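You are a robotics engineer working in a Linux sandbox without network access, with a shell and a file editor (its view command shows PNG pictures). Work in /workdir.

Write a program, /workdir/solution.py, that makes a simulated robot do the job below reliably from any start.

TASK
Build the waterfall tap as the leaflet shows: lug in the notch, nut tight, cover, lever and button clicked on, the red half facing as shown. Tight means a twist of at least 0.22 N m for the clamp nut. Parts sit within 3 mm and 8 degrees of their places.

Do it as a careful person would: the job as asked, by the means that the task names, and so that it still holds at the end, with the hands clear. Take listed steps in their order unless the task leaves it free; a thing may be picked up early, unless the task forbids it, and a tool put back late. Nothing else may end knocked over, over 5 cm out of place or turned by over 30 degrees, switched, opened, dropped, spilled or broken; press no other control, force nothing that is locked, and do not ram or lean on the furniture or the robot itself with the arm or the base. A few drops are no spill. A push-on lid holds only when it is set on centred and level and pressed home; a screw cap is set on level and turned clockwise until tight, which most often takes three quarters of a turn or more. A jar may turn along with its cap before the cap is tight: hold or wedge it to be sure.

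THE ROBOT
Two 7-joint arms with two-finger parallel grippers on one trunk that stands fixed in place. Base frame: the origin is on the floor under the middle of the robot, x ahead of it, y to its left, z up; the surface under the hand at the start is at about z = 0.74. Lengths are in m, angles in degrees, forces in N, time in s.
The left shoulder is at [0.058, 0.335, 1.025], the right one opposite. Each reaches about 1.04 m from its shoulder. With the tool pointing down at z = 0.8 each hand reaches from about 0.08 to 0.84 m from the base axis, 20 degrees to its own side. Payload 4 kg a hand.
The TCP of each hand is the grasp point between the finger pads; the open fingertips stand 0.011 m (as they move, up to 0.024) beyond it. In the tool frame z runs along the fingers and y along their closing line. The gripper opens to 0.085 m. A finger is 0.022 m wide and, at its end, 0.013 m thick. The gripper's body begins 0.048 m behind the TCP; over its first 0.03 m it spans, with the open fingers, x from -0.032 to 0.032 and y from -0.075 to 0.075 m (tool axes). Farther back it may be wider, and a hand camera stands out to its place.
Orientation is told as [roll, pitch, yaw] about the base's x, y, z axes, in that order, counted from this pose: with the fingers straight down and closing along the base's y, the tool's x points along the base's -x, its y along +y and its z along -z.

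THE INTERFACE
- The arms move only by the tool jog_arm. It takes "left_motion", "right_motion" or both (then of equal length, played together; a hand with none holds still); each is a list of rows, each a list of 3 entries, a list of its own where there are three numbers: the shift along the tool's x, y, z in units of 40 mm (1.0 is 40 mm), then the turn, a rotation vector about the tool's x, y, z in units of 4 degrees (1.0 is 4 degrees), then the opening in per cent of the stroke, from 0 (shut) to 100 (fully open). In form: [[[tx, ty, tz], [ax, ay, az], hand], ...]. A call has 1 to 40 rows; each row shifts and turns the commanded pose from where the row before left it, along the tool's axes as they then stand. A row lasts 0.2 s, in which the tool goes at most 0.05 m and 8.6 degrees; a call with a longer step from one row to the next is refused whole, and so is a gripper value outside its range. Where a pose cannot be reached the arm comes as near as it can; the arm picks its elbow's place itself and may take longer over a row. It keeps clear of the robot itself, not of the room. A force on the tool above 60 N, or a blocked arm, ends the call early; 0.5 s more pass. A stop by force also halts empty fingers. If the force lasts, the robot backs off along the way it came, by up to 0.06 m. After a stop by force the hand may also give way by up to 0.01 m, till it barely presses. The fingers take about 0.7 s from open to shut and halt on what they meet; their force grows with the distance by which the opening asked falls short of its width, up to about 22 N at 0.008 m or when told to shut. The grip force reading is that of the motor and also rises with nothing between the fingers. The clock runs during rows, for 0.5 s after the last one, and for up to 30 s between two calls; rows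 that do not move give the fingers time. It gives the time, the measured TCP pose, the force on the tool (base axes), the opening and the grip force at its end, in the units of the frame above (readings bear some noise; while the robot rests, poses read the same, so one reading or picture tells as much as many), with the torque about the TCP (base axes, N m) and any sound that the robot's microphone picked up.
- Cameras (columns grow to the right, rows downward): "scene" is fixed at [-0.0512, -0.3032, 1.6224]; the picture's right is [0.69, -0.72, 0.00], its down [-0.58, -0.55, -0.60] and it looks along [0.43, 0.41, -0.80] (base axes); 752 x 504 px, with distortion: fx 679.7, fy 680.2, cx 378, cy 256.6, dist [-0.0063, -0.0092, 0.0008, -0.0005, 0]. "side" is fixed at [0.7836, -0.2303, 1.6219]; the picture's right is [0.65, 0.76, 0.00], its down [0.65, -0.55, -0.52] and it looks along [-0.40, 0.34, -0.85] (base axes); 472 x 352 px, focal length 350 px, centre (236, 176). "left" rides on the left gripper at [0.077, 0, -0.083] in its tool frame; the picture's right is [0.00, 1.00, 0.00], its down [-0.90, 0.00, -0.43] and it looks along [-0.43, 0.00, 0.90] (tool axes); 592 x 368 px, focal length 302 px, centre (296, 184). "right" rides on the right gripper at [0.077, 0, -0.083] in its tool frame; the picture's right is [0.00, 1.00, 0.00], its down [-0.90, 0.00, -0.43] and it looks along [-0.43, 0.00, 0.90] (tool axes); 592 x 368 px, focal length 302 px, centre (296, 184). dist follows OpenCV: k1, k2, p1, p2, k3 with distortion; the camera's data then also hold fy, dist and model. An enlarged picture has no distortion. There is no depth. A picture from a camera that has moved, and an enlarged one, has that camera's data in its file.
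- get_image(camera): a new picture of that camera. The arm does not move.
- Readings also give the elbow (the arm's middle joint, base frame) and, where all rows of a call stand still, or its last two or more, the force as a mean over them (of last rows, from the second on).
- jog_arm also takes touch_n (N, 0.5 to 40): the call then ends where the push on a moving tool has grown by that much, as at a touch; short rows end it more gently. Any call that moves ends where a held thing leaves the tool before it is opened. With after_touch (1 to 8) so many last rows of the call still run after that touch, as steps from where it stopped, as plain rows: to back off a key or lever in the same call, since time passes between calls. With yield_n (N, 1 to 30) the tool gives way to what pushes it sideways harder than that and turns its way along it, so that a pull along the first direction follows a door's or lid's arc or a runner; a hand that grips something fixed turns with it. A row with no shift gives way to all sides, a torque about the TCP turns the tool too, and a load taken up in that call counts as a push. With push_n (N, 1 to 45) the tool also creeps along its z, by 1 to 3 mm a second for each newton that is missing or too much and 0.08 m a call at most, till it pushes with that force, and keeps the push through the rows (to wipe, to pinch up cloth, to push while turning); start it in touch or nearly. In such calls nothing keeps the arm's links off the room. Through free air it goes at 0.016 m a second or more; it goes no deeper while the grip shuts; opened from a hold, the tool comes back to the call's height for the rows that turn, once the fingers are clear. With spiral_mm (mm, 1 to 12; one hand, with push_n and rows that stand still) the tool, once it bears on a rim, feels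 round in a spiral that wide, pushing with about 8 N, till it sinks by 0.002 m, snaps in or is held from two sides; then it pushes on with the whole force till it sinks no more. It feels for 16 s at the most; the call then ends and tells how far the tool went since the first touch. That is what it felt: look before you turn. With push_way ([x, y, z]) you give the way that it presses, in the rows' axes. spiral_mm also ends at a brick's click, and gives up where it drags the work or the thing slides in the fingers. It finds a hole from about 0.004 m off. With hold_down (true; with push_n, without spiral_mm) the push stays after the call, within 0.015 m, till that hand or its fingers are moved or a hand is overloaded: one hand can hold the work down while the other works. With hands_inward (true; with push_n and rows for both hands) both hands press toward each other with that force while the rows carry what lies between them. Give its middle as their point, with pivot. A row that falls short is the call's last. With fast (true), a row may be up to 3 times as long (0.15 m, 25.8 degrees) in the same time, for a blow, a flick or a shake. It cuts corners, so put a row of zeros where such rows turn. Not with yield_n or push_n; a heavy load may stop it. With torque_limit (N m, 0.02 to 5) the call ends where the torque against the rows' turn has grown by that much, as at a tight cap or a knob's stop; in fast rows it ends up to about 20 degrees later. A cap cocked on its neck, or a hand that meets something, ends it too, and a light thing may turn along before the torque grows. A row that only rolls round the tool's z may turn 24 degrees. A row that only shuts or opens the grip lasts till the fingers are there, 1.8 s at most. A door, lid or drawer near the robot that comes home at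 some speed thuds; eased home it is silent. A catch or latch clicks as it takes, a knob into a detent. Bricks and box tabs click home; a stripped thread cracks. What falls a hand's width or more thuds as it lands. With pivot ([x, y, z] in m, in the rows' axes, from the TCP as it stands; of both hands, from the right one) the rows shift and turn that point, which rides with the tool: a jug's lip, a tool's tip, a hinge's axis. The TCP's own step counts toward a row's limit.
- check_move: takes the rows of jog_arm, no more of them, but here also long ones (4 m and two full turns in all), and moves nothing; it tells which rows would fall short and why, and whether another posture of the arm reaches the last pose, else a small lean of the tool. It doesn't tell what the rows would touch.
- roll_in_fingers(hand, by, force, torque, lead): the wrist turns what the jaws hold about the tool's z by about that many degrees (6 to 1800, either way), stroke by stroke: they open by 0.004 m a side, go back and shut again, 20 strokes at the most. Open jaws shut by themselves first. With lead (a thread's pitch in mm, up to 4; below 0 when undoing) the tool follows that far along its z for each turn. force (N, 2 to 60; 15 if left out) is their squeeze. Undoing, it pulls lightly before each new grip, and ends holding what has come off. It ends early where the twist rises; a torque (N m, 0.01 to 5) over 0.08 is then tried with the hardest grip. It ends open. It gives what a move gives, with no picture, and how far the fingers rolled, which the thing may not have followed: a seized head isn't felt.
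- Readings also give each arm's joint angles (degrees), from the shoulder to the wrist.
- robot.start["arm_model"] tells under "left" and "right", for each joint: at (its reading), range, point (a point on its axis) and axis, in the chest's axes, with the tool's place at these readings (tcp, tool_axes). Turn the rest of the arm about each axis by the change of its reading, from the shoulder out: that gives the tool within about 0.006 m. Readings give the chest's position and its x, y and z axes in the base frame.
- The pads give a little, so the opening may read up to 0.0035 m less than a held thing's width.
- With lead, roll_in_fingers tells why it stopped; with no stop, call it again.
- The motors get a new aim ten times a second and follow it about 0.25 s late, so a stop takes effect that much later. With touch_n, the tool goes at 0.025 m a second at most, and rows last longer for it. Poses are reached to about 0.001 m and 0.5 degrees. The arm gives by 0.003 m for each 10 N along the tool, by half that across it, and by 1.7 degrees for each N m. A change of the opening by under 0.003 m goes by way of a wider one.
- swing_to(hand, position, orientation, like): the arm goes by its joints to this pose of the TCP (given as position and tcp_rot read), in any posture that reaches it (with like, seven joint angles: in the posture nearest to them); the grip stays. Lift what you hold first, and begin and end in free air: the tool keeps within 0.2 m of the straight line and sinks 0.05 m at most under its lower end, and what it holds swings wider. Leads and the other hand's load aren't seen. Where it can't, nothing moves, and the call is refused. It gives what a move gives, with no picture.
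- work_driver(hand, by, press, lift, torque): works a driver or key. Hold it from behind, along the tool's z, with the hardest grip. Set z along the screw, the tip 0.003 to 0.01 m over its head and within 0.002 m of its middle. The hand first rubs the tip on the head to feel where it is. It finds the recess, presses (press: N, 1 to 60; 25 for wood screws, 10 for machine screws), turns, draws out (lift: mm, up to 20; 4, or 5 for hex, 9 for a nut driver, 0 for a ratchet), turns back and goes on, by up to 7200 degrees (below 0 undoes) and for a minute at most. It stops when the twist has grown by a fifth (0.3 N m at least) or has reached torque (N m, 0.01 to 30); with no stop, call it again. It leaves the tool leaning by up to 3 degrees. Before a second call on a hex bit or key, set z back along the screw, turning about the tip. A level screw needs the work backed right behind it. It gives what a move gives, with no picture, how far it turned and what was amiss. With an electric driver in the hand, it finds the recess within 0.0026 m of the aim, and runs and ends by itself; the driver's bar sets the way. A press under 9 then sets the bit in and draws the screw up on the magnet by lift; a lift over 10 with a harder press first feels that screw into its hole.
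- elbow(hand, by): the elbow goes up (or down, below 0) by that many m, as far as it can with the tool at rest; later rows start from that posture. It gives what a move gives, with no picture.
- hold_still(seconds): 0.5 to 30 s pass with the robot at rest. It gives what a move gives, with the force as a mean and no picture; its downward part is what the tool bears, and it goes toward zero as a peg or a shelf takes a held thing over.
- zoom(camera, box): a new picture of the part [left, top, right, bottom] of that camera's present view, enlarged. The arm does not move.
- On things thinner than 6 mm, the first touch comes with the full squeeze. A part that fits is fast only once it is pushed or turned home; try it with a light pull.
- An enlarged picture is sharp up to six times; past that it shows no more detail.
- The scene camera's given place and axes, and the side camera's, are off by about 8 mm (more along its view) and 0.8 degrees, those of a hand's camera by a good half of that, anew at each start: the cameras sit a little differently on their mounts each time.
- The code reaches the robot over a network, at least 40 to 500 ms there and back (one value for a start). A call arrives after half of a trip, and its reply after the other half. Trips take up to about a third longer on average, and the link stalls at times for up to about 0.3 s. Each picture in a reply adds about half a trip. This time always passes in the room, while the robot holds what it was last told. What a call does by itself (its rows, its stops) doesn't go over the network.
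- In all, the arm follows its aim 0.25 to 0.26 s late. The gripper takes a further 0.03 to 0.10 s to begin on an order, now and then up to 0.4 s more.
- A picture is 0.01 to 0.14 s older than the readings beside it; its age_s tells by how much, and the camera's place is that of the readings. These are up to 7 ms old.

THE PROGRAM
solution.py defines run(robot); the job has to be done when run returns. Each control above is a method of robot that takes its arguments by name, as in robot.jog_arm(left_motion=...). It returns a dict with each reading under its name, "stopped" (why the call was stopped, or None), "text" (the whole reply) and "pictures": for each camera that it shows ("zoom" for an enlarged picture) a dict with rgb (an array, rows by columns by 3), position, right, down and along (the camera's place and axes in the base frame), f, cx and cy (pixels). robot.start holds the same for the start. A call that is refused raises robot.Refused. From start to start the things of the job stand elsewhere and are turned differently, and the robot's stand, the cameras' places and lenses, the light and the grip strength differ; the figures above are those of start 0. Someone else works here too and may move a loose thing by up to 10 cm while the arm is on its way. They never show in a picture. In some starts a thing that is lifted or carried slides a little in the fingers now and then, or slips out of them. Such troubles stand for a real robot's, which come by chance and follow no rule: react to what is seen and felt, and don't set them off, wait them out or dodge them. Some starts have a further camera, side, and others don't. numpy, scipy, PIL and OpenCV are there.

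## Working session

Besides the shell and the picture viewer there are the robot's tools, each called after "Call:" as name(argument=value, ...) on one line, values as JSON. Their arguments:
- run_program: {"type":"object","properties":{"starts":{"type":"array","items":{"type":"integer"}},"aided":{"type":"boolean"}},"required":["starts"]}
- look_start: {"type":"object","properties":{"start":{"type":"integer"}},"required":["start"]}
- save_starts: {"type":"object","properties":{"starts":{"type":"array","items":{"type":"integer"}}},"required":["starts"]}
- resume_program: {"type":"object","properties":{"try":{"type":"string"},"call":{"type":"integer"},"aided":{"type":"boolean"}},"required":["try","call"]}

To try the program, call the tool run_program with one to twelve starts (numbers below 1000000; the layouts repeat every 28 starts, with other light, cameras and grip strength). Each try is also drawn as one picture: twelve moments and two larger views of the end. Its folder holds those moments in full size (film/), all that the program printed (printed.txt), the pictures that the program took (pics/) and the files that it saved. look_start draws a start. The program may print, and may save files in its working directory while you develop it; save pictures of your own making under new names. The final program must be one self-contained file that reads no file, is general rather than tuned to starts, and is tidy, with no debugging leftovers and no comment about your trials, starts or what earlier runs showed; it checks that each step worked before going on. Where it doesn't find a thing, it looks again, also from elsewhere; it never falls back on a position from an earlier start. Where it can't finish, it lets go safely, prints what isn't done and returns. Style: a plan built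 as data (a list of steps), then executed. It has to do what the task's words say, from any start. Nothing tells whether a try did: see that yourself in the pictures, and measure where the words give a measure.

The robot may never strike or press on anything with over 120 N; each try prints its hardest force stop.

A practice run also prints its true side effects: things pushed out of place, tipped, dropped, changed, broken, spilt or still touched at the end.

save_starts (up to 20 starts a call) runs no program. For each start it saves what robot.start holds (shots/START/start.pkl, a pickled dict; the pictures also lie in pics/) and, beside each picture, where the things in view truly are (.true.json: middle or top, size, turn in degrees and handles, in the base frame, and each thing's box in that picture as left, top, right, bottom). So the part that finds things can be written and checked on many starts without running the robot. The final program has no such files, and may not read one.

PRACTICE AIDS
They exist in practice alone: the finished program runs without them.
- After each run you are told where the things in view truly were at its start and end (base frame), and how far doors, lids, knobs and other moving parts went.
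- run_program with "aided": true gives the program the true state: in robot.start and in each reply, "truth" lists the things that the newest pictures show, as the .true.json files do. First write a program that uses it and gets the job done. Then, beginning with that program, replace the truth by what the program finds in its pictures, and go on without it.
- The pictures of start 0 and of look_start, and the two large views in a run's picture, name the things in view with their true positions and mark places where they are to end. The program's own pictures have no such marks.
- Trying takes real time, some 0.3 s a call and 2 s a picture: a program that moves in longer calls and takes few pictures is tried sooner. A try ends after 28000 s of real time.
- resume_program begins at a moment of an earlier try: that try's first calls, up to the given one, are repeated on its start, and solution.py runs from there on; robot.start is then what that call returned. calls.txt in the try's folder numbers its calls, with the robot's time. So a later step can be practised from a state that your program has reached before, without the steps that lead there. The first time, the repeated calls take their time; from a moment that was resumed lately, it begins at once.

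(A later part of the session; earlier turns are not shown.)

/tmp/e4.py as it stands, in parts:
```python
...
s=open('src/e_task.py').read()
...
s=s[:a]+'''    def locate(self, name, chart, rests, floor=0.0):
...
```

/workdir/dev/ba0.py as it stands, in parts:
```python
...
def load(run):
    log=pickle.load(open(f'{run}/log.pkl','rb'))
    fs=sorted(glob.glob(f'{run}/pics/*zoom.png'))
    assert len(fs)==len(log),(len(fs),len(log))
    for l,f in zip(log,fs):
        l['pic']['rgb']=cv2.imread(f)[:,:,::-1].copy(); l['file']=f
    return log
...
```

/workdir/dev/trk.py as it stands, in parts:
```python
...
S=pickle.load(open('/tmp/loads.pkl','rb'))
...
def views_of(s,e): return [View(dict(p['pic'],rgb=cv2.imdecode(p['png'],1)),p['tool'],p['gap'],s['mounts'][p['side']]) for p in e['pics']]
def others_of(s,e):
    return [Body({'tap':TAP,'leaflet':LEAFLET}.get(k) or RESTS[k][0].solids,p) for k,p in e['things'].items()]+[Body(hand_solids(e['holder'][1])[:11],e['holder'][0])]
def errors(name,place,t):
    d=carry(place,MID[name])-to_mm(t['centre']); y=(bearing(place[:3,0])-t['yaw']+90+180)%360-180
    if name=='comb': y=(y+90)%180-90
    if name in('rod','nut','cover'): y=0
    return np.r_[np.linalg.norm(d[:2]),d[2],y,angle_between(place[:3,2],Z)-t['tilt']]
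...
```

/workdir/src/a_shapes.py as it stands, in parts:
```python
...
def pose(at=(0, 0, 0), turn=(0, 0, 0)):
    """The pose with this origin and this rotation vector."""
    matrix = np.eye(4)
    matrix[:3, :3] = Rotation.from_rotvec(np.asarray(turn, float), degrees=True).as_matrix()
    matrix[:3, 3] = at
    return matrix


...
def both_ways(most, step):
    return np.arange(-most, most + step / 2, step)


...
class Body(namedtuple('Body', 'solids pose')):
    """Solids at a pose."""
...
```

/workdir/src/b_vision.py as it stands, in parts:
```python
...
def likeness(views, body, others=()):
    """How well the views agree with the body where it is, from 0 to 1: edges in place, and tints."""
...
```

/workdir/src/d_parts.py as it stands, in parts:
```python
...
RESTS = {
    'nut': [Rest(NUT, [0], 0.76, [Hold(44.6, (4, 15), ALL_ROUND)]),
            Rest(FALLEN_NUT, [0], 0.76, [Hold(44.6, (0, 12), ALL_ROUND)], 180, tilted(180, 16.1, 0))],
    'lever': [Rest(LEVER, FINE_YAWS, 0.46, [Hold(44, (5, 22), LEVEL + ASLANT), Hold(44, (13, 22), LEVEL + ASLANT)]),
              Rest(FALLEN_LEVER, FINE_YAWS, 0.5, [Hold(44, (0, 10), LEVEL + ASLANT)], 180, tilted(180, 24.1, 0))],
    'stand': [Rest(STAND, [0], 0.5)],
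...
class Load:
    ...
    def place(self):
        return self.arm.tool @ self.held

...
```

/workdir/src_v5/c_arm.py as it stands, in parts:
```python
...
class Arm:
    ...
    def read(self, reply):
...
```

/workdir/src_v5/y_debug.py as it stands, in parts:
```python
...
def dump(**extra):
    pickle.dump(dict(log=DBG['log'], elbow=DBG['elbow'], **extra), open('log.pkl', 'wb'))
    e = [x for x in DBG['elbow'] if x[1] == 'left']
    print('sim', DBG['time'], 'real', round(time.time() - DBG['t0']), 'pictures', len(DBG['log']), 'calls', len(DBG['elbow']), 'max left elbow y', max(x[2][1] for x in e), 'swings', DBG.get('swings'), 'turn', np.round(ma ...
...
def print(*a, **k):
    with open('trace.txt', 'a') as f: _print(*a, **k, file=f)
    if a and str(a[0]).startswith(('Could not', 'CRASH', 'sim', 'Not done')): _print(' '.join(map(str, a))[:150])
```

```bash
cd /workdir; sed -n 1,330p src/e_task.py
```

```text
# ---------------------------------------------------------------- the job

class Job:
    """The robot at the table, and what it knows: `things` holds every thing where it was last seen."""

    def __init__(self, robot):
        self.robot = robot
        self.arms = [Arm(robot, side) for side in ('left', 'right')]
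        self.things, self.rests = {}, {}
        self.parked, self.handled, self.clicked, self.fitted = set(), set(), set(), set()
        self.views, self.load = [], None

    @property
    def tap(self):
        return self.things['tap'].pose

    def others(self, name=None):
        return [body for key, body in self.things.items() if key != name]

    def go(self, arm, goal):
        """Takes a hand, and what it holds, over the things on the table to a pose."""
        loaded = self.load is not None and self.load.arm is arm
        points = hand_skin(STROKE / 4)
        if loaded:
            points = np.vstack([points, Body(self.load.rest.solids, self.load.held).skin(8)])
        hang = max(-(points @ tool[2, :3]).min() for tool in (arm.aim, goal, STRAIGHT_DOWN))
        arm.travel(goal, hang + 22 + max(body.skin(10)[:, 2].max() for body in self.others('leaflet')), loaded)

    # Keeping the arms apart

    def partner(self, arm):
        return self.arms[arm is self.arms[0]]

    def parking(self, arm):
        at = np.array([260, min(self.tap[1, 3], 0) + 310 * arm.outward, 300])
        return tool_pose(at, arm.nearest_yaw(at, yaw_and_lean(arm.aim)[0]))

    def park(self, arm):
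        if arm not in self.parked:
            arm.travel(self.parking(arm), 260)
            self.parked.add(arm)

    def clear_hands(self):
        for arm in sorted(self.arms, key=lambda arm: arm.tool[2, 3]):
            self.park(arm)

    def use(self, arm):
        """Gets the other arm out of this one's way."""
        self.park(self.partner(arm))
        self.parked.discard(arm)
        return arm

    def effort(self, arm, way):
        """What it costs the arm to pass through these poses while the other one is parked."""
        strain = arm.strain(way[0])
        if strain == np.inf:
            return strain
        partner = self.partner(arm)
        return max([strain, *map(arm.strain, way[1:])]) + arm.nearness(way[-1], partner.bones(self.parking(partner)))

    # Finding things

    def survey(self, rows):
        """Pictures straight down with both hands; a row gives x, the middle y, the hands' distance from it and height."""
        tag('survey')  #DBG
        self.parked.clear()
        views = []
        for x, y, spread, height in rows:
            for arm in sorted(self.arms, key=lambda arm: arm.outward * (arm.tool[1, 3] - y)):
                at = np.array([x, y + spread * arm.outward, 0])
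                arm.travel(sighting(at, height, 180, 25.5, -22 * Y), 230)
                views.append(arm.look())
        return views

    def survey_round_tap(self, offset=0.0):
        x, y = self.tap[:2, 3]
        return self.survey([(x + 80 + offset, y, 170 + 2 * offset, 390), (x - 90 + offset, y, 170 + 2 * offset, 350)])

    def find_tap(self):
        for row in ((490, 0, 160, 460), (600, 0, 200, 440), (400, 0, 200, 440)):
            self.views = self.survey([row])
            score, place = max((Chart([view], (525, 0), (275, 300), 135, 3.0).search(Body(TAP, pose()), range(150, 211, 6))[0]
                                for view in self.views), key=lambda found: found[0])
            note('tap', score, place)  #DBG
            if score > 0.17:
                self.things['tap'] = Body(TAP, place)
                self.views += self.survey_round_tap()
                return
        raise Setback('the tap is not in sight')

    def calibrate(self):
        """Measures the tap's place and both cameras' errors together, from six sides with each hand."""
        tag('cal')  #DBG
        target, views = carry(self.tap, (-5, 0, 35)), []
        for arm in self.arms:
            side = unit((self.use(arm).shoulder - target) * [1, 1, 0])
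            for distance, twist, slant, toward, aside in CALIBRATION_VIEWS:
                lean = toward * np.cross(Z, side) + aside * arm.outward * side
                arm.travel(arm.viewpoint(target, distance, twist * arm.outward, slant, lean), 190)
                views.append(arm.look(target, 85))

        def model(values):
            self.arms[0].mount[:], self.arms[1].mount[:] = values[4:10], values[10:]
            return pose(values[:3]) @ self.tap @ pose(turn=values[3] * Z)

        tap = Body(TAP, fit(views, TAP, model, [20, 20, 1, 5] + 2 * [8, 8, 8, 1, 1, 1], slack=16, spacing=1.2))
        note('cal', np.array([likeness([view], tap) for view in views]), tap.pose, self.arms[0].mount, self.arms[1].mount)  #DBG
        if likeness(views, tap) < 0.6:
            raise Setback('the pictures of the tap disagree')
        self.things['tap'] = tap
        self.arms[0].leftmost = self.tap[1, 3] + ROOM_TO_THE_LEFT

    def chart(self, views, middle, span, margin, cell, screens=()):
        return Chart(views, middle, span, margin, cell, [Body(TAP[5:], self.tap), *screens])

    def find_leaflet(self):
        chart = self.chart(self.views, carry(self.tap, (-210, 0, 0)), (140, 220), 220, 3.0)
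        (score, foot), = chart.search(Body(LEAFLET_FOOT, pose()), np.arange(-30, 31, 1.5))
        note('leaflet', score, foot)  #DBG
        if score < 0.1:
            self.views = self.survey_round_tap(30)
            raise Setback('the leaflet is not in sight')
        self.things['leaflet'] = Body(LEAFLET, foot @ pose(turn=LEAFLET_LEAN * Y))

    def table_chart(self, views, *shown):
        """A chart of the table, without the things whose places are known, bar those to be shown."""
        known = [body for name, body in self.things.items() if name not in shown]
        return self.chart(views, self.tap[:3, 3] + 40 * X, (220, 500), 80, 2.0, known)

    def vacant(self, chart, name, floor):
        """The chart's cells at which a thing may rest on this floor: the table, or the tap's plate."""
        cells = np.dstack([chart.grid, np.full(chart.grid.shape[:2], floor + 12.0)])
        free = np.min([body.distance(cells) for body in self.others(name)], axis=0) > 4
        behind = carry(inverse(self.things['leaflet'].pose), cells)
        free &= (behind[..., 0] < 0) | (np.abs(behind[..., 1]) > 225)
        return free & (Body(TAP[:1], self.tap).distance(cells - (floor + 5) * Z) < 0) if floor else free

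    def look_round(self, body, others):
        """Two close views of a body, from different sides that leave it in plain sight."""
        middle, radius = body.ball()
        clutter, choices = Clutter(others), []
        for arm in self.arms:
            tools = [arm.viewpoint(middle, 260, twist, 18) for twist in range(-140, 141, 20)]
            choices.append((np.array([self.effort(arm, [tool]) + 0.08 * (arm in self.parked) for tool in tools]), tools, arm))
        costs, tools, arm = min(choices, key=lambda choice: np.sort(choice[0])[:8].mean())
        hand = hand_skin(self.use(arm).opening)
        costs += [6 * clutter.hidden(body.skin(6), tool) + 12 - clutter.room(tool, hand) for tool in tools]
        views = []
        for _ in range(2 if np.isfinite(costs).any() else 0):
            best = tools[np.argmin(costs + [abs(arm.twist(tool) - arm.twist(arm.aim)) / 300 for tool in tools])]
            self.go(arm, best)
            views.append(arm.look(middle, radius + 16))
            costs += [3 * ramp(angle_between(tool[:3, 0], best[:3, 0]), 130, 0) for tool in tools]
        return views

    def measure(self, name, rest, views, place, slack):
        """How far the likeness of a thing that rests near this place passes its match, and the thing as seen."""
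        others, middle = self.others(name), (place @ inverse(rest.pose))[:3, 3]
        if name == 'rod' and not rest.tilt:
            model, spreads = lambda v: place @ pose([*v[:2], 0]) @ about(15 * Z, [*v[2:], 0]), (0.3, 0.3, 3, 3)
        else:
            model, spreads = lambda v: pose([*v[:2], 0]) @ about(middle, v[2] * Z) @ place, (3, 3, 8 if len(rest.yaws) > 1 else 0.01)
        body = Body(rest.solids, fit(views, rest.solids, model, spreads, others, slack, spacing=1.0))
        score = likeness(views, body, others)
        show_measure(name, views, body, others, score)  #DBG
        overlap = max(-other.distance(body.skin(3)).min() for other in others)
        return score - rest.match - ramp(overlap, 2.5, 5), body

    def identify(self, name, rests, guess, floor=0.0):
        """Looks closely at a body's place and tells whether the thing lies there in any of these rests."""
        views = self.look_round(guess, self.others(name))
        if not views:
            return False
        middle, span = (guess.ball()[0], 24) if rests[-1].tilt else (guess.pose[:3, 3], 12)
        chart, found = self.chart(views, middle, span, 80, 0.8), []
        for rest in rests:
            (_, place), = chart.search(Body(rest.solids, raised(rest.pose, floor)), rest.yaws)
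            found.append((*self.measure(name, rest, views, place, 2.0), rest))
        margin, body, rest = max(found, key=lambda entry: entry[0])
        if margin > 0:
            self.things[name], self.rests[name] = body, rest
            if name == 'stand':
                self.see_rod(views)
        return margin > 0

    def see_rod(self, views):
        rest = RESTS['rod'][0]
        margin, body = self.measure('rod', rest, views, self.things['stand'].pose @ ROD_IN_STAND, 5.0)
        if margin > 0:
            self.things['rod'], self.rests['rod'] = body, rest

    def locate(self, name, chart, rests, floor=0.0):
        """Looks closely at the likeliest places of a thing on the chart till one of them holds it."""
        tag('find ' + name)  #DBG
        vacant, tried = self.vacant(chart, name, floor), []
        guesses = [(score, Body(rest.solids, place)) for rest in rests
                   for score, place in chart.search(Body(rest.solids, raised(rest.pose, floor)), rest.yaws, vacant, count=3)]
        for _, guess in sorted(guesses, key=lambda entry: -entry[0]):
            middle = guess.ball()[0][:2]
            if len(tried) < 3 and all(np.linalg.norm(middle - other) > 20 for other in tried):
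                tried.append(middle)
                if self.identify(name, rests, guess, floor):
                    return True
        return False

    def find(self, name):
        """Seeks a thing in new pictures of the whole table, however it may lie, and then on its seat."""
        for offset in (0, 40, -30):
            views, rests = self.survey_round_tap(offset), RESTS[name]
            if name == 'rod':
                rests = rests[1:]
                self.locate('stand', self.table_chart(views, 'stand'), RESTS['stand'])
            if (name in self.things or self.locate(name, self.table_chart(views), rests)
                    or self.locate(name, self.table_chart(views, 'tap'), rests, PLATE_HEIGHT)):
                return
            if name in self.handled:
                self.check_seat(name)
                if name in self.things:
                    return
        raise Setback(f'the {name} is not in sight')

    def find_parts(self):
        chart = self.table_chart(self.views, 'tap')
        for name, rests in RESTS.items():
            if name not in self.things and (name == 'rod' or not self.locate(name, chart, rests[:1])):
                self.find(name)

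    # Planning moves

    def seats_on_tap(self, name):
        """The part's seat; the rod may also be let go early, where the hand can't follow it down."""
        seat = SEATS[name]
        return [seat._replace(poses=[raised(self.tap @ place, short) for place in seat.poses], entry=seat.entry - short, short=short)
                for short in (ROD_RELEASES if name == 'rod' else [0.0])]

    def seated(self, name, sunk=0.0):
        return Body(RESTS[name][0].solids, raised(self.tap @ SEATS[name].poses[0], -sunk))

    def seats_on_table(self, name, rest):
        """Poses in this rest at the clearest places on the table, those near the part first."""
        spots = carry(self.tap, [(x, y, 0) for x in (-40, 0, 40) for y in (-270, -220, -170, -120, 120, 170, 220, 270)]) * [1, 1, 0]
        clearance = np.min([body.distance(spots + 10 * Z) for body in self.others(name)], axis=0)
        costs = np.linalg.norm(spots - self.things[name].pose[:3, 3], axis=1) / 6 - np.minimum(clearance, 110)
        return [Seat([pose(spot, yaw * Z) @ rest.pose for spot in pair for yaw in range(0, 360, 30)], 16.0)
                for pair in spots[np.argsort(costs)[:6]].reshape(-1, 2, 3)]

    def lift(self, name, place):
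        """How far a part must rise from this place before it is free."""
        sunk = place[2, 2] > 0.9 and (name == 'rod' or place[2, 3] > 2 * PLATE_HEIGHT)
        return SEATS[name].entry + 4.0 if sunk else 16.0

    def plan_move(self, name, rest, place, seats, arms):
        """The best arm and grasp with which to take a part from a place, or from the air if that is None,
        to the first of these seats that can be reached; None if there is none."""
        clutter, known = Clutter(self.others(name)), {}

        def costs_at(tool, lift, opening, watched):
            """The cost for each arm of a visit to this pose."""
            key = opening, *np.round(tool[:3], 2).flat
            if key not in known:
                way = way_out(tool, lift)
                upright = angle_between(tool[:3, 2], -Z) < MOST_LEAN + 3
                costs = np.array([self.effort(arm, way) if upright else np.inf for arm in arms])
                if costs.min() < np.inf:
                    costs += clutter.crowding(tool, lift, hand_skin(opening))
                if costs.min() < np.inf and watched:
                    costs += 6 * clutter.hidden(thinned(Body(rest.solids, place).skin(4), 40), way[-1])
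                known[key] = costs
            return known[key]

        options = sorted(((cost + rank + (FINGER_PLAYS[0] - play) / 4, hold, hold.width + play, grasp)
                          for rank, hold in enumerate(rest.holds) for cost, grasp in grasps(hold, rest.tilt)
                          for play in FINGER_PLAYS), key=lambda option: option[0])
        best = Move(np.inf, *[None] * 6)
        for seat, (cost, hold, opening, grasp) in product(seats, options):
            if best.arm and (seat is not best.seat or cost + 2.5 > best.cost):
                break
            picks = [hold.axes @ pose(turn=spin * Z) @ grasp for spin in hold.spins]
            for pick in picks:
                taking = cost + (np.ones(len(arms)) if place is None else costs_at(place @ pick, self.lift(name, place), opening, True))
                for goal in seat.poses if taking.min() + 1 < best.cost else ():
                    put = goal @ (pick if seat.keyed else picks[0])
                    totals = taking + costs_at(put, seat.entry, opening, False)
                    if totals.min() < best.cost:
                        best = Move(totals.min(), arms[totals.argmin()], hold, opening, pick, put @ inverse(pick), seat)
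        show_move(name, place, best)  #DBG
        return best if best.arm else None

    def plan_handover(self, name, rest, seats):
        """The best way for one hand to pick a part up and for the other to take it on to a seat in this rest:
        both hands' moves and the part's pose as they meet; None if there is none."""
        place, lying, plans = self.things[name].pose, self.rests[name], []
        spot = np.array([self.tap[0, 3], min(self.tap[1, 3], 0) - 90, 300])
        for giver in self.arms:
            give = self.plan_move(name, lying._replace(holds=lying.holds[:1]), place, [Seat([place], 16.0, keyed=True)], [giver])
            for hold in rest.holds if give else ():
                first = self.plan_move(name, rest._replace(holds=[hold]), None, seats, [self.partner(giver)])
                for spin in hold.spins if first else ():
                    turn = pose(turn=(spin - hold.spins[0]) * Z)
                    take = first._replace(pick=turn @ first.pick, goal=first.goal @ inverse(turn))
                    room = room_between(give, take)
                    if room > 1:
                        cost = give.cost + take.cost + 3 * ramp(room, 6, 1)
                        plans += [(cost + effort, give, take, meeting) for effort, meeting in meetings(give, take, spot) if effort < np.inf]
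        show_handover(name, plans)  #DBG
        return min(plans, key=lambda plan: plan[0])[1:] if plans else None

    # Moving parts

    def pick_up(self, name, move):
        tag('pick ' + name)  #DBG
        arm, rest, lift = self.use(move.arm), self.rests[name], self.lift(name, self.things[name].pose)
        arm.opening = move.opening
        self.go(arm, way_out(self.things[name].pose @ move.pick, lift)[-1])
        expected = self.things.pop(name)
        margin, body = self.measure(name, rest, self.watch([arm], expected), expected.pose, 4.0)
        if margin < -0.05:
            raise Setback(f'the {name} is no longer where it was')
        at, lifted, _ = way_out(body.pose @ move.pick, lift)
        arm.move(lifted, stride=5.0, touch_n=GUARD_FORCE)
        arm.settle(at, finger_reach(move.hold.width) * Z)
        self.grip(name, rest, move, body.pose, body.pose)
        _, lifted, hover = way_out(arm.aim, lift)
        arm.move(lifted, stride=4.0)
        arm.move(hover, stride=15.0)

    def grip(self, name, rest, move, place, home):
        move.arm.set_opening(0)
```

```bash
cd /workdir; sed -n 330,640p src/e_task.py; ps aux | grep trk.py | head
```

```text
        move.arm.set_opening(0)
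        if abs(move.arm.gap + 1 - move.hold.width) > 4:
            raise Setback(f'the fingers missed the {name}')
        self.load = Load(name, rest, move, place, home)
        self.handled.add(name)

    def hand_over(self, name, rest, give, take, meeting):
        self.pick_up(name, give)
        tag('hand over ' + name)  #DBG
        giver, taker = give.arm, take.arm
        giver.travel(self.load.tool_for(meeting), meeting[2, 3], loaded=True)
        place = self.load.place
        self.parked.discard(taker)
        taker.opening = take.opening
        taker.travel(place @ take.pick @ pose(-HOVER * Z), meeting[2, 3], loaded=True)
        show_meeting(self, taker, giver)  #DBG
        taker.settle(place @ take.pick, finger_reach(take.hold.width) * Z)
        self.grip(name, rest, take, place, self.things['stand'].pose @ ROD_IN_STAND if name == 'rod' else take.goal)
        show_meeting(self, taker, giver)  #DBG
        giver.set_opening(give.opening)
        giver.move(giver.aim @ pose(-HOVER * Z), stride=8.0)
        self.park(giver)

    def take(self, name, rest, seats):
        """Takes a part up so that it can go to one of these seats in this rest; tells whether there was a way."""
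        if abs(rest.tilt - self.rests[name].tilt) < 90:
            plan = self.plan_move(name, rest, self.things[name].pose, seats, self.arms)
            if plan:
                self.pick_up(name, plan)
        else:
            plan = self.plan_handover(name, rest, seats)
            if plan:
                self.hand_over(name, rest, *plan)
        return bool(plan)

    def set_down(self, goal, entry):
        """Carries the load to a pose at which it rests, and lets it go there."""
        load = self.load
        tag('set down ' + load.name)  #DBG
        self.go(self.use(load.arm), load.tool_for(goal, entry + 20))
        load.arm.settle(load.tool_for(goal, entry), load.held[:3, 3])
        load.arm.lower(entry + 4, 3.0, stride=1.5)
        self.let_go(entry)

    def let_go(self, lift):
        move, self.load = self.load.move, None
        move.arm.set_opening(move.opening)
        move.arm.move(*way_out(move.arm.aim, lift)[1:], stride=10.0)

    def put_aside(self, name):
        """Moves a part to a clear place on the table, standing it up if it can; tells whether there was a way."""
        for rest in (RESTS[name][0], self.rests[name]):
            if (rest.tilt or name != 'rod') and self.take(name, rest, self.seats_on_table(name, rest)):
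                move = self.load.move
                self.set_down(move.goal, move.seat.entry)
                if not self.identify(name, RESTS[name][name == 'rod':], Body(rest.solids, move.goal)):
                    self.find(name)
                return True
        return False

    def relay(self, name):
        """Puts a part aside or, where no grasp reaches it, a loose one next to it."""
        skin = self.things[name].skin(4)
        gaps = {part: self.things[part].distance(skin).min() for part in SEATS if part in self.things and part not in self.fitted}
        if not any(self.put_aside(part) for part in sorted(gaps, key=gaps.get) if gaps[part] < 80):
            raise Setback(f'no grasp reaches the {name}')

    def post_witness(self):
        """Brings the free hand's camera to where it sees the load from the side; gives the arms that see it.
        The shiny rod shows well only against the dark plate."""
        holder, body = self.load.arm, self.load.body
        arm, middle = self.partner(holder), body.ball()[0]
        hand, bones, holding = hand_skin(arm.opening), holder.bones(holder.tool), Body(hand_solids(holder.gap), holder.tool)
        clutter, skin = Clutter(self.others() + [holding]), thinned(body.skin(4), 60)
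        if self.load.name == 'rod':
            skin = carry(body.pose, np.outer(np.arange(-12, 22, 3), Z))

        def cost(tool):
            effort = arm.strain(tool) + arm.nearness(tool, bones)
            if effort == np.inf or clutter.room(tool, hand) < 12 or holding.distance(carry(tool, hand)).min() < 40:
                return np.inf
            eye = carry(tool, CAMERA_PLACE)
            sight = unit(middle - eye)
            effort += 4 * clutter.hidden(skin, tool) + abs(sight @ holder.tool[:3, 0]) + 2 * abs(sight[2])
            if self.load.name == 'rod':
                backdrop = eye + (skin - eye) * (eye[2] - PLATE_HEIGHT / 2) / (eye[2] - skin[:, 2:])
                effort += 8 * (Body(TAP[:1], self.tap).distance(backdrop) > 0).mean()
            return effort

        tools = [sighting(middle, distance, side + 180, 22, lean * np.cross(Z, heading(side)))
                 for side in arm.outward * np.arange(60, 151, 15) for lean in (12, 20, 30) for distance in (380, 450)]
        tools += [about(carry(tool, CAMERA_PLACE), -20 * Y) @ tool for tool in tools]
        costs = [cost(tool) for tool in tools]
        note('  witness', min(costs), np.argmin(costs), tools[np.argmin(costs)][:3, 3])  #DBG
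        if min(costs) < np.inf:
            self.parked.discard(arm)
            with suppress(Setback):
                arm.travel(tools[np.argmin(costs)], 260)
                return [holder, arm]
        return [holder]

    @staticmethod
    def watch(arms, body):
        middle, radius = body.ball()
        return [arm.look(middle, radius + 10) for arm in arms]

    def track_load(self, watchers):
        arm = self.load.arm
        self.load.track(self.watch(watchers, self.load.body), self.others() + [Body(hand_solids(arm.gap)[:11], arm.tool)])

    def insert(self):
        """Carries the load over its seat and feels it home; gives the arms that see it there."""
        load = self.load
        arm, goal, seat = load.arm, load.move.goal, load.move.seat
        tag('insert ' + load.name)  #DBG
        self.go(arm, load.tool_for(goal, seat.entry + 15))
        watchers = self.post_witness()
        arm.clicked = False
        play = seat.entry - 5 if load.name == 'rod' else 3.5 if seat.clicks else 2.5

        def is_home():
            self.track_load(watchers)
            miss = carry(load.place, seat.entry * Z) - carry(goal, seat.entry * Z)
            show_insert(load, miss)  #DBG
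            return miss[2] < play and np.linalg.norm(miss[:2]) < 5.5

        for _ in range(3):
            for _ in range(2 if load.name == 'rod' else 1):
                self.track_load(watchers)
                arm.settle(load.tool_for(goal, seat.entry + 3), load.held[:3, 3])
            for feel in range(1 if load.name == 'rod' else 3):
                if feel:
                    arm.jog([arm.aim] * 3, push_n=8, spiral_mm=3, push_way=(-arm.aim[2, :3]).tolist())
                arm.lower(load.place[2, 3] - goal[2, 3] + (0 if seat.short else 4), 4.0)
                if seat.clicks and arm.clicked or is_home() and (not seat.clicks or self.press_home(arm)):
                    return watchers
            arm.move(raised(arm.aim, goal[2, 3] + seat.entry + 12 - load.place[2, 3]), stride=4.0)
        raise Setback(f'the {load.name} does not go in')

    @staticmethod
    def press_home(arm):
        """Presses on the load till it has clicked, and tells whether it has."""
        for force in (8.0, 14.0):
            arm.lower(10, force, stride=1.0)
            if arm.clicked:
                break
        return arm.clicked

    def inspect(self, name, home, views):
        """Seeks a part on or over its seat in these views, and notes it as fitted if it is home."""
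        rest, seat, others = RESTS[name][0], SEATS[name], self.others(name)
        places = [raised(home.pose, by) for by in np.r_[0:seat.entry + 3:0.5, -0.5:-3:-0.5]]
        start = places[scan(views, rest.solids, places, others).argmax()]
        spreads = (0.5, 0.5, 1, *[3 if name == 'rod' else 0.3] * 2, 3 if seat.keyed else 0.01)
        body = Body(rest.solids, fit(views, rest.solids, lambda v: start @ pose(v[:3], v[3:]), spreads, others, 1.5, 1.0))
        show_seated(name, views, body, others, home.pose)  #DBG
        if likeness(views, body, others) > rest.match:
            if name in self.clicked if seat.clicks else body.pose[2, 3] < home.pose[2, 3] + 3:
                self.fitted.add(name)
            self.things[name], self.rests[name] = home if name in self.fitted else body, rest

    def check_seat(self, name, watchers=(), sunk=0.0):
        """Tells whether a part is home, as these arms see it or else from two other sides."""
        tag('seated ' + name)  #DBG
        home = self.seated(name, sunk)
        self.fitted.discard(name)
        if watchers:
            self.inspect(name, home, self.watch(watchers, home))
        if name not in self.fitted:
            self.inspect(name, home, self.look_round(home, self.others(name)))
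        return name in self.fitted

    def make_room(self, name, later):
        """Moves a later part aside if no hand could take it once this one is fitted."""
        if later not in self.things:
            self.find(later)
        now, self.things = self.things, {**self.things, name: self.seated(name)}
        move = self.plan_move(later, self.rests[later], now[later].pose, self.seats_on_tap(later), self.arms)
        self.things = now
        if not move:
            self.relay(later)

    def fetch(self, name):
        """Gets a part into a hand that can fit it. What has fallen over is first stood up on the table, bar the rod."""
        for _ in range(RELAYS):
            if (name == 'rod' or not self.rests[name].tilt) and self.take(name, RESTS[name][0], self.seats_on_tap(name)):
                return
            self.relay(name)
        raise Setback(f'no grasp takes the {name} to its seat')

    def fit_part(self, name):
        if self.load is None and name not in self.things:
            self.find(name)
        if name in self.fitted:
            return
        if self.load is None:
            self.fetch(name)
        watchers, move = self.insert(), self.load.move
        if move.arm.clicked:
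            self.clicked.add(name)
        self.let_go(move.seat.entry)
        if not self.check_seat(name, watchers):
            raise Setback(f'the {name} is not on its seat')

    def tighten_nut(self):
        tag('tighten')  #DBG
        nut, hold = self.things['nut'], RESTS['nut'][0].holds[0]
        at = carry(nut.pose, (hold.band[0] + finger_reach(hold.width)) * Z)
        arm = self.use(min(self.arms, key=lambda a: np.linalg.norm(a.shoulder - at) + 40 * (a in self.parked)))
        tool = tool_pose(at, arm.easy_yaw(tool_pose(at, 0)))
        arm.opening = hold.width + FINGER_PLAYS[0]
        self.go(arm, raised(tool, 30))
        arm.settle(tool, 20 * Z)
        for _ in range(4):
            arm.read(self.robot.roll_in_fingers(hand=arm.side, by=1800, force=22, torque=NUT_TORQUE, lead=1.5))
            print(arm.reply['text'][:100].split('\n')[0], arm.reply['stopped'], arm.tool[:3, 3] - at)  #DBG
            tight = 'rose to the torque' in arm.reply['text']
            if tight:
                break
        arm.aim, arm.opening = arm.tool, arm.gap
        arm.move(raised(arm.aim, 70), stride=15.0)
        if not self.check_seat('nut', [arm], NUT_TRAVEL) or not tight:
            raise Setback('the nut is not tight')

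    def recover(self, giving_up):
        """Brings the hands back to a state from which a step can begin. A part is put back, but the rod,
        for which that is as hard as fitting it, stays in the hand for the next attempt."""
        tag('recover')  #DBG
        load = self.load
        if load and load.arm.gap < load.move.hold.width - 4:
            self.load = None
        for arm in self.arms:
            if arm not in self.parked and not (self.load and arm is load.arm):
                with suppress(Setback):
                    arm.set_opening(max(arm.gap + FINGER_PLAYS[1], 20))
                    arm.move(*way_out(arm.aim, 16 if arm.tool[2, 3] < 230 else 0)[1:], stride=10.0)
        if self.load and (giving_up or load.name != 'rod' or load.rest.tilt):
            with suppress(Setback):
                self.set_down(load.home, self.lift(load.name, load.home))


CALIBRATION_VIEWS = [(270, -125, 17, 0, 0), (300, -60, 20, 22, 12), (390, 0, 14, 0, 0), (290, 60, 28, 0, -16), (260, 125, 17, 0, 0),
                     (400, 130, 22, 10, 24)]

Step = namedtuple('Step', 'title action arguments', defaults=[()])
PLAN = [
    Step('find the tap', Job.find_tap),
    Step('measure the tap and the cameras', Job.calibrate),
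    Step('find the leaflet', Job.find_leaflet),
    Step('find the parts', Job.find_parts),
    Step('set the comb into the spout', Job.fit_part, ['comb']),
    Step('set the cartridge in, lug in the notch', Job.fit_part, ['cartridge']),
    Step('set the nut on', Job.fit_part, ['nut']),
    Step('tighten the nut', Job.tighten_nut),
    Step('click the cover on', Job.fit_part, ['cover']),
    Step('keep the button within reach', Job.make_room, ['lever', 'button']),
    Step('click the lever on', Job.fit_part, ['lever']),
    Step('click the button in, red half to the left', Job.fit_part, ['button']),
    Step('set the rod into its guide', Job.fit_part, ['rod']),
    Step('take the hands clear', Job.clear_hands),
]
ATTEMPTS = 5
RELAYS = 4
ROOM_TO_THE_LEFT = 450.0


def perform(job, step):
    """Does one step, trying again after a setback, and tells whether it worked."""
    for attempt in range(1, ATTEMPTS + 1):
        try:
            step.action(job, *step.arguments)
            return True
        except (Setback, job.robot.Refused) as setback:
            print(f'Could not {step.title}: {setback}')
            job.recover(giving_up=attempt == ATTEMPTS)
            if 'not in sight' in str(setback) or 'no grasp' in str(setback): break  #DBG
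    return False


def run(robot):
    job = Job(robot)
    DBG['job'] = job  #DBG
    for number, step in enumerate(PLAN):
        if not perform(job, step):
            with suppress(Setback):
                job.clear_hands()
            print('Not done:', '; '.join(left.title for left in PLAN[number:]))
            return
agent     4214  0.0  0.0   4320  2664 ?        S    19:58   0:00 grep trk.py
```

```bash
cd /workdir; cat dev/trk.py; ls -la /tmp/loads.pkl; ls dev; cat dev/b.sh dev/h_drop2.py
```

```text
exec(open('dev/lib.py').read()); exec(open('src/d_parts.py').read())
def show_load(*a): pass
if os.environ.get('P'): exec(open(os.environ['P']).read())
S=pickle.load(open('/tmp/loads.pkl','rb'))
MID=dict(rod=(0,0,46),lever=(22,0,12),cartridge=(1.5,0,35.6),cover=(0,0,12.3),nut=(0,0,8),button=(0,0,7.4),comb=(0,0,13.5))
class A: pass
def views_of(s,e): return [View(dict(p['pic'],rgb=cv2.imdecode(p['png'],1)),p['tool'],p['gap'],s['mounts'][p['side']]) for p in e['pics']]
def others_of(s,e):
    return [Body({'tap':TAP,'leaflet':LEAFLET}.get(k) or RESTS[k][0].solids,p) for k,p in e['things'].items()]+[Body(hand_solids(e['holder'][1])[:11],e['holder'][0])]
def errors(name,place,t):
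    d=carry(place,MID[name])-to_mm(t['centre']); y=(bearing(place[:3,0])-t['yaw']+90+180)%360-180
    if name=='comb': y=(y+90)%180-90
    if name in('rod','nut','cover'): y=0
    return np.r_[np.linalg.norm(d[:2]),d[2],y,angle_between(place[:3,2],Z)-t['tilt']]
def replay(job):
    i,spin,swing,slide=job; s=S[i]; name=s['name']; arm=A(); arm.tool,arm.gap=s['events'][0]['holder']
    place=arm.tool@s['taken']; pinch=carry(place,np.mean(s['band'])*Z)
    place=pose(slide*Z)@about(pinch,swing*arm.tool[:3,1])@place@pose(turn=spin*Z)
    load=Load(name,RESTS[name][0],Move(0,arm,Hold(0,s['band'],[0]),0,0,0,SEATS[name]),place,None); out=[]
    for e in s['events'][:1 if spin or swing or slide else 6]:
        arm.tool,arm.gap=e['holder']; t0=time.time()
        try: load.track(views_of(s,e),others_of(s,e)); lost=0
        except Setback: lost=1
        if e['truth']: out.append((s['run'],name,round(e['time']),job[1:],errors(name,load.place,e['truth']),errors(name,e['old'],e['truth']),lost,time.time()-t0,e['truth']['tilt']))
    return out
if __name__=='__main__':
    from multiprocessing import Pool
    names=sys.argv[1].split(','); pert=eval(sys.argv[2]) if len(sys.argv)>2 else [(0,0,0)]
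    R=[x for o in Pool(2).map(replay,[(i,*p) for i,s in enumerate(S) if s['name'] in names for p in pert],1) for x in o]
    for n in names:
        for p in pert:
            r=[x for x in R if x[1]==n and x[3]==p]; E=np.abs([x[4] for x in r]); O=np.abs([x[5] for x in r])
            bad=lambda E:(E>[1.8,2.2,4,2.6]).any(-1)
            print(n,p,len(r),'mean',E.mean(0),'bad',bad(E).sum(),'| old',O.mean(0),'bad',bad(O).sum(),'lost',sum(x[6] for x in r),'t',round(np.mean([x[7] for x in r]),1))
            for x in [x for x in r if bad(np.abs(x[4]))][:int(os.environ.get('N',12))]: print('     ',x[0],x[2],x[4],'old',x[5],'tilt',x[8],'lost'*x[6])
-rw-r--r-- 1 agent agent 295900938 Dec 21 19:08 /tmp/loads.pkl
b.sh
ba0.py
base.py
base2.py
build.py
cal0.npy
cal017.pkl
cal019.pkl
collect1.py
d16.py
ed.py
elb.py
elb2.py
fall0.py
fall1.py
fall2.py
fall3.py
fk.py
h_drop.py
h_drop2.py
h_leaf.py
h_tip.py
jl.py
lay.py
layouts.pkl
leaf2.py
lib.py
m1.py
m2.py
mkloads.py
mont.py
obs019.pkl
p1.py
p2.py
p3.py
p4.py
p5.py
p6.py
p6p.py
plan1.py
plan2.py
probe.py
probe2.py
rect.py
replay.py
scan.py
scan2.py
seat1.py
show.py
slides.py
t1.py
t10.py
t11.py
t16.py
t2.py
t3.py
t4.py
t5.py
t6.py
t7.py
t8.py
t9.py
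taps.pkl
trk.py
why.py
why2.py
wit.py
cd /workdir; python3 dev/build.py solution.py dbg src/a_shapes.py src/b_vision.py src/c_arm.py src/d_parts.py src/e_task.py $1 src/y_debug.py && python3 -c "import solution" && wc -l solution.py


def true_centre(name):
    return to_mm(DBG['truth'][name]['centre'])
def drop(job, name):
    rng = np.random.default_rng(int(job.tap[0, 3] * 1000 + job.robot.start['left_position'][0] * 1e6) + len(job.handled))
    if name not in job.things: job.find(name)
    if job.rests[name].tilt: return
    rest = RESTS[name][0]
    seats = job.seats_on_table(name, rest)
    if not job.take(name, rest, seats): return print('Could not plan', name)
    load = job.load; arm = load.arm
    for _ in range(50):
        lean = rng.uniform(25, 45) * heading(rng.uniform(0, 360))
        tool = load.tool_for(load.move.goal, rng.uniform(90, 130)); tool = about(tool[:3, 3], lean) @ tool
        if arm.strain(tool) < 3 and Clutter(job.others(name)).room(tool, hand_skin(60)) >= 12 and carry(tool, -WRIST_BACK * Z)[1] < arm.leftmost - 100: break
    else: tool = load.tool_for(load.move.goal, 130)
    job.go(arm, tool); arm.set_opening(85); job.load = None
    job.recover(False)
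def mend(job, name):
    note('MEND', name)
    if name == 'rod': return job.fit_part(name)
    if name not in job.things: job.find(name)
    note('FOUND', name, job.rests[name].tilt, 'true', DBG['truth'][name]['tilt'])
    for _ in range(2):
        if job.rests[name].tilt: job.relay(name)
    note('MENDED', name, job.rests[name].tilt, 'true', DBG['truth'][name]['tilt'])
_perform = perform
def perform(job, step):
    ok = _perform(job, step)
    return ok or step.title.startswith(('drop', 'mend'))
PLAN = PLAN[:4] + [Step(t + n, f, [n]) for n in ('lever', 'cover', 'nut', 'comb', 'button', 'rod') for t, f in (('drop ', drop), ('mend ', mend))] + [PLAN[-1]]
```

```bash
cd /workdir; for i in $(seq 1 56); do [ -f /tmp/bash_jobs.1000/d63ecb974e17/rc ] && break; sleep 10; done; cat /tmp/bash_jobs.1000/d63ecb974e17/stdout; tail -5 /tmp/bash_jobs.1000/d63ecb974e17/stderr
```

```text
lever (0, 0, 0) 67 mean [0.81 0.56 0.61 0.97] bad 3 | old [0.82 0.64 0.61 0.52] bad 3 lost 0 t 4.2
      026_start27 643 [ 0.49 -0.89  0.92  2.91] old [0.56 0.66 0.89 0.2 ] tilt 0 
      031_start120 793 [ 1.94  0.12 -1.41 -1.92] old [ 1.93 -0.82 -1.45 -5.9 ] tilt 6 
      031_start124 760 [ 0.21 -0.55  0.85  2.89] old [0.77 0.66 0.89 0.14] tilt 0 
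cartridge (0, 0, 0) 66 mean [0.57 0.57 1.16 0.21] bad 3 | old [0.57 0.58 1.35 0.21] bad 4 lost 0 t 10.3
      026_start23 385 [ 0.83 -2.28  1.19 -0.27] old [ 0.83 -2.28  1.19 -0.27] tilt 1 
      031_start123 341 [ 0.76  0.2  -4.71 -0.86] old [ 0.63  0.24  1.29 -0.86] tilt 1 
      031_start123 358 [ 1.06 -1.12 -4.71  0.2 ] old [ 0.91 -0.99  1.29  0.2 ] tilt 0 
button (0, 0, 0) 50 mean [0.69 0.56 0.63 0.35] bad 1 | old [0.69 0.56 1.2  0.35] bad 2 lost 0 t 4.0
      031_start123 759 [1.33 0.34 8.12 0.1 ] old [1.34 0.3  0.12 0.1 ] tilt 0 
rod (0, 0, 0) 111 mean [0.82 0.64 0.   0.75] bad 8 | old [1.   0.69 0.   0.98] bad 15 lost 0 t 3.3
      026_start20 845 [2.04 0.68 0.   2.8 ] old [2.07 0.72 0.   3.01] tilt 0 
      026_start20 880 [2.27 0.78 0.   2.52] old [2.28 0.79 0.   2.55] tilt 0 
      026_start22 962 [ 2.07 -0.39  0.    2.87] old [ 2.08 -0.38  0.    2.85] tilt 1 
      026_start22 999 [ 3.05 -0.01  0.    2.98] old [ 3.07 -0.05  0.    2.97] tilt 1 
      026_start23 1160 [1.19 0.46 0.   2.98] old [ 1.07 -0.92  0.    2.71] tilt 0 
      031_start121 1071 [ 0.98 -2.56  0.   -1.31] old [ 2.8  -0.96  0.    3.03] tilt 2 
      031_start125 972 [1.93 1.19 0.   2.06] old [0.62 0.98 0.   0.17] tilt 0 
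      031_start129 838 [ 2.78 -0.35  0.    2.94] old [ 2.78 -0.27  0.    2.94] tilt 1 

real	12m45.917s
user	23m4.093s
sys	0m46.163s
```

```bash
cd /workdir; export OMP_NUM_THREADS=1 OPENBLAS_NUM_THREADS=1; cat > dev/spin1.py <<'EOF'
exec(open('dev/trk.py').read().split("def replay")[0])
def curve(job):
    i,k=job; s=S[i]; e=s['events'][k]; name=s['name']
    if not e['truth']: return None
    V=views_of(s,e); O=others_of(s,e); place=e['old']
    err=errors(name,place,e['truth'])[2]
    spins=both_ways(44,2)
    C=[[likeness([v],Body(RESTS[name][0].solids,place@pose(turn=sp*Z)),O) for sp in spins] for v in V]
    return s['run'],name,round(e['time']),k,err,np.array(C)
if __name__=='__main__':
    from multiprocessing import Pool
    J=[(i,k) for i,s in enumerate(S) if s['name'] in('button','cartridge') for k in range(min(2,len(s['events'])))]
    R=[r for r in Pool(2).map(curve,J,1) if r]
    pickle.dump(R,open('/tmp/spins.pkl','wb'))
EOF
time python3 dev/spin1.py; python3 - <<'EOF'
import pickle,numpy as np
from scipy.ndimage import gaussian_filter1d
R=pickle.load(open('/tmp/spins.pkl','rb')); sp=np.arange(-44,45,2)
for run,name,t,k,err,C in R:
    out=[]
    for c in C:
        c=gaussian_filter1d(c,2.5); out.append('%4d %.3f/%.2f'%(sp[c.argmax()],c.max()-c[22],c.max()))
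    if abs(sp[gaussian_filter1d(C[0],2.5).argmax()])>2 or abs(err)>3: print(run,name,t,k,'err %.1f'%err,' | '.join(out))
EOF
```

```text
Still running in the background as job /tmp/bash_jobs.1000/1001831283b6 (pid 4282).
```

```bash
cat /tmp/bash_jobs.1000/1001831283b6/stdout /tmp/bash_jobs.1000/1001831283b6/stderr
```

```text
026_start27 cartridge 316 0 err 3.1   -4 0.009/0.63 |   -2 0.002/0.73
026_start27 cartridge 332 1 err 3.1   -4 0.007/0.54 |   -2 0.001/0.76
028_start0 cartridge 370 0 err 6.5   -6 0.012/0.65 |  -10 0.047/0.79
028_start0 cartridge 389 1 err 6.5   -8 0.033/0.66 |  -10 0.074/0.76
028_start0 button 913 0 err 2.5   -4 0.005/0.84 |    0 0.000/0.69
028_start3 cartridge 394 1 err -2.8    4 0.015/0.66 |    4 0.009/0.59
031_start121 button 936 0 err 19.2  -20 0.165/0.83 |  -18 0.141/0.65
031_start121 button 948 1 err 19.2  -20 0.165/0.83 |  -18 0.127/0.68
031_start123 cartridge 341 0 err 1.3   -4 0.018/0.76 |   -4 0.011/0.79
031_start123 cartridge 358 1 err 1.3   -4 0.008/0.64 |   -4 0.007/0.66

real	12m18.882s
user	24m2.564s
sys	0m1.621s
```

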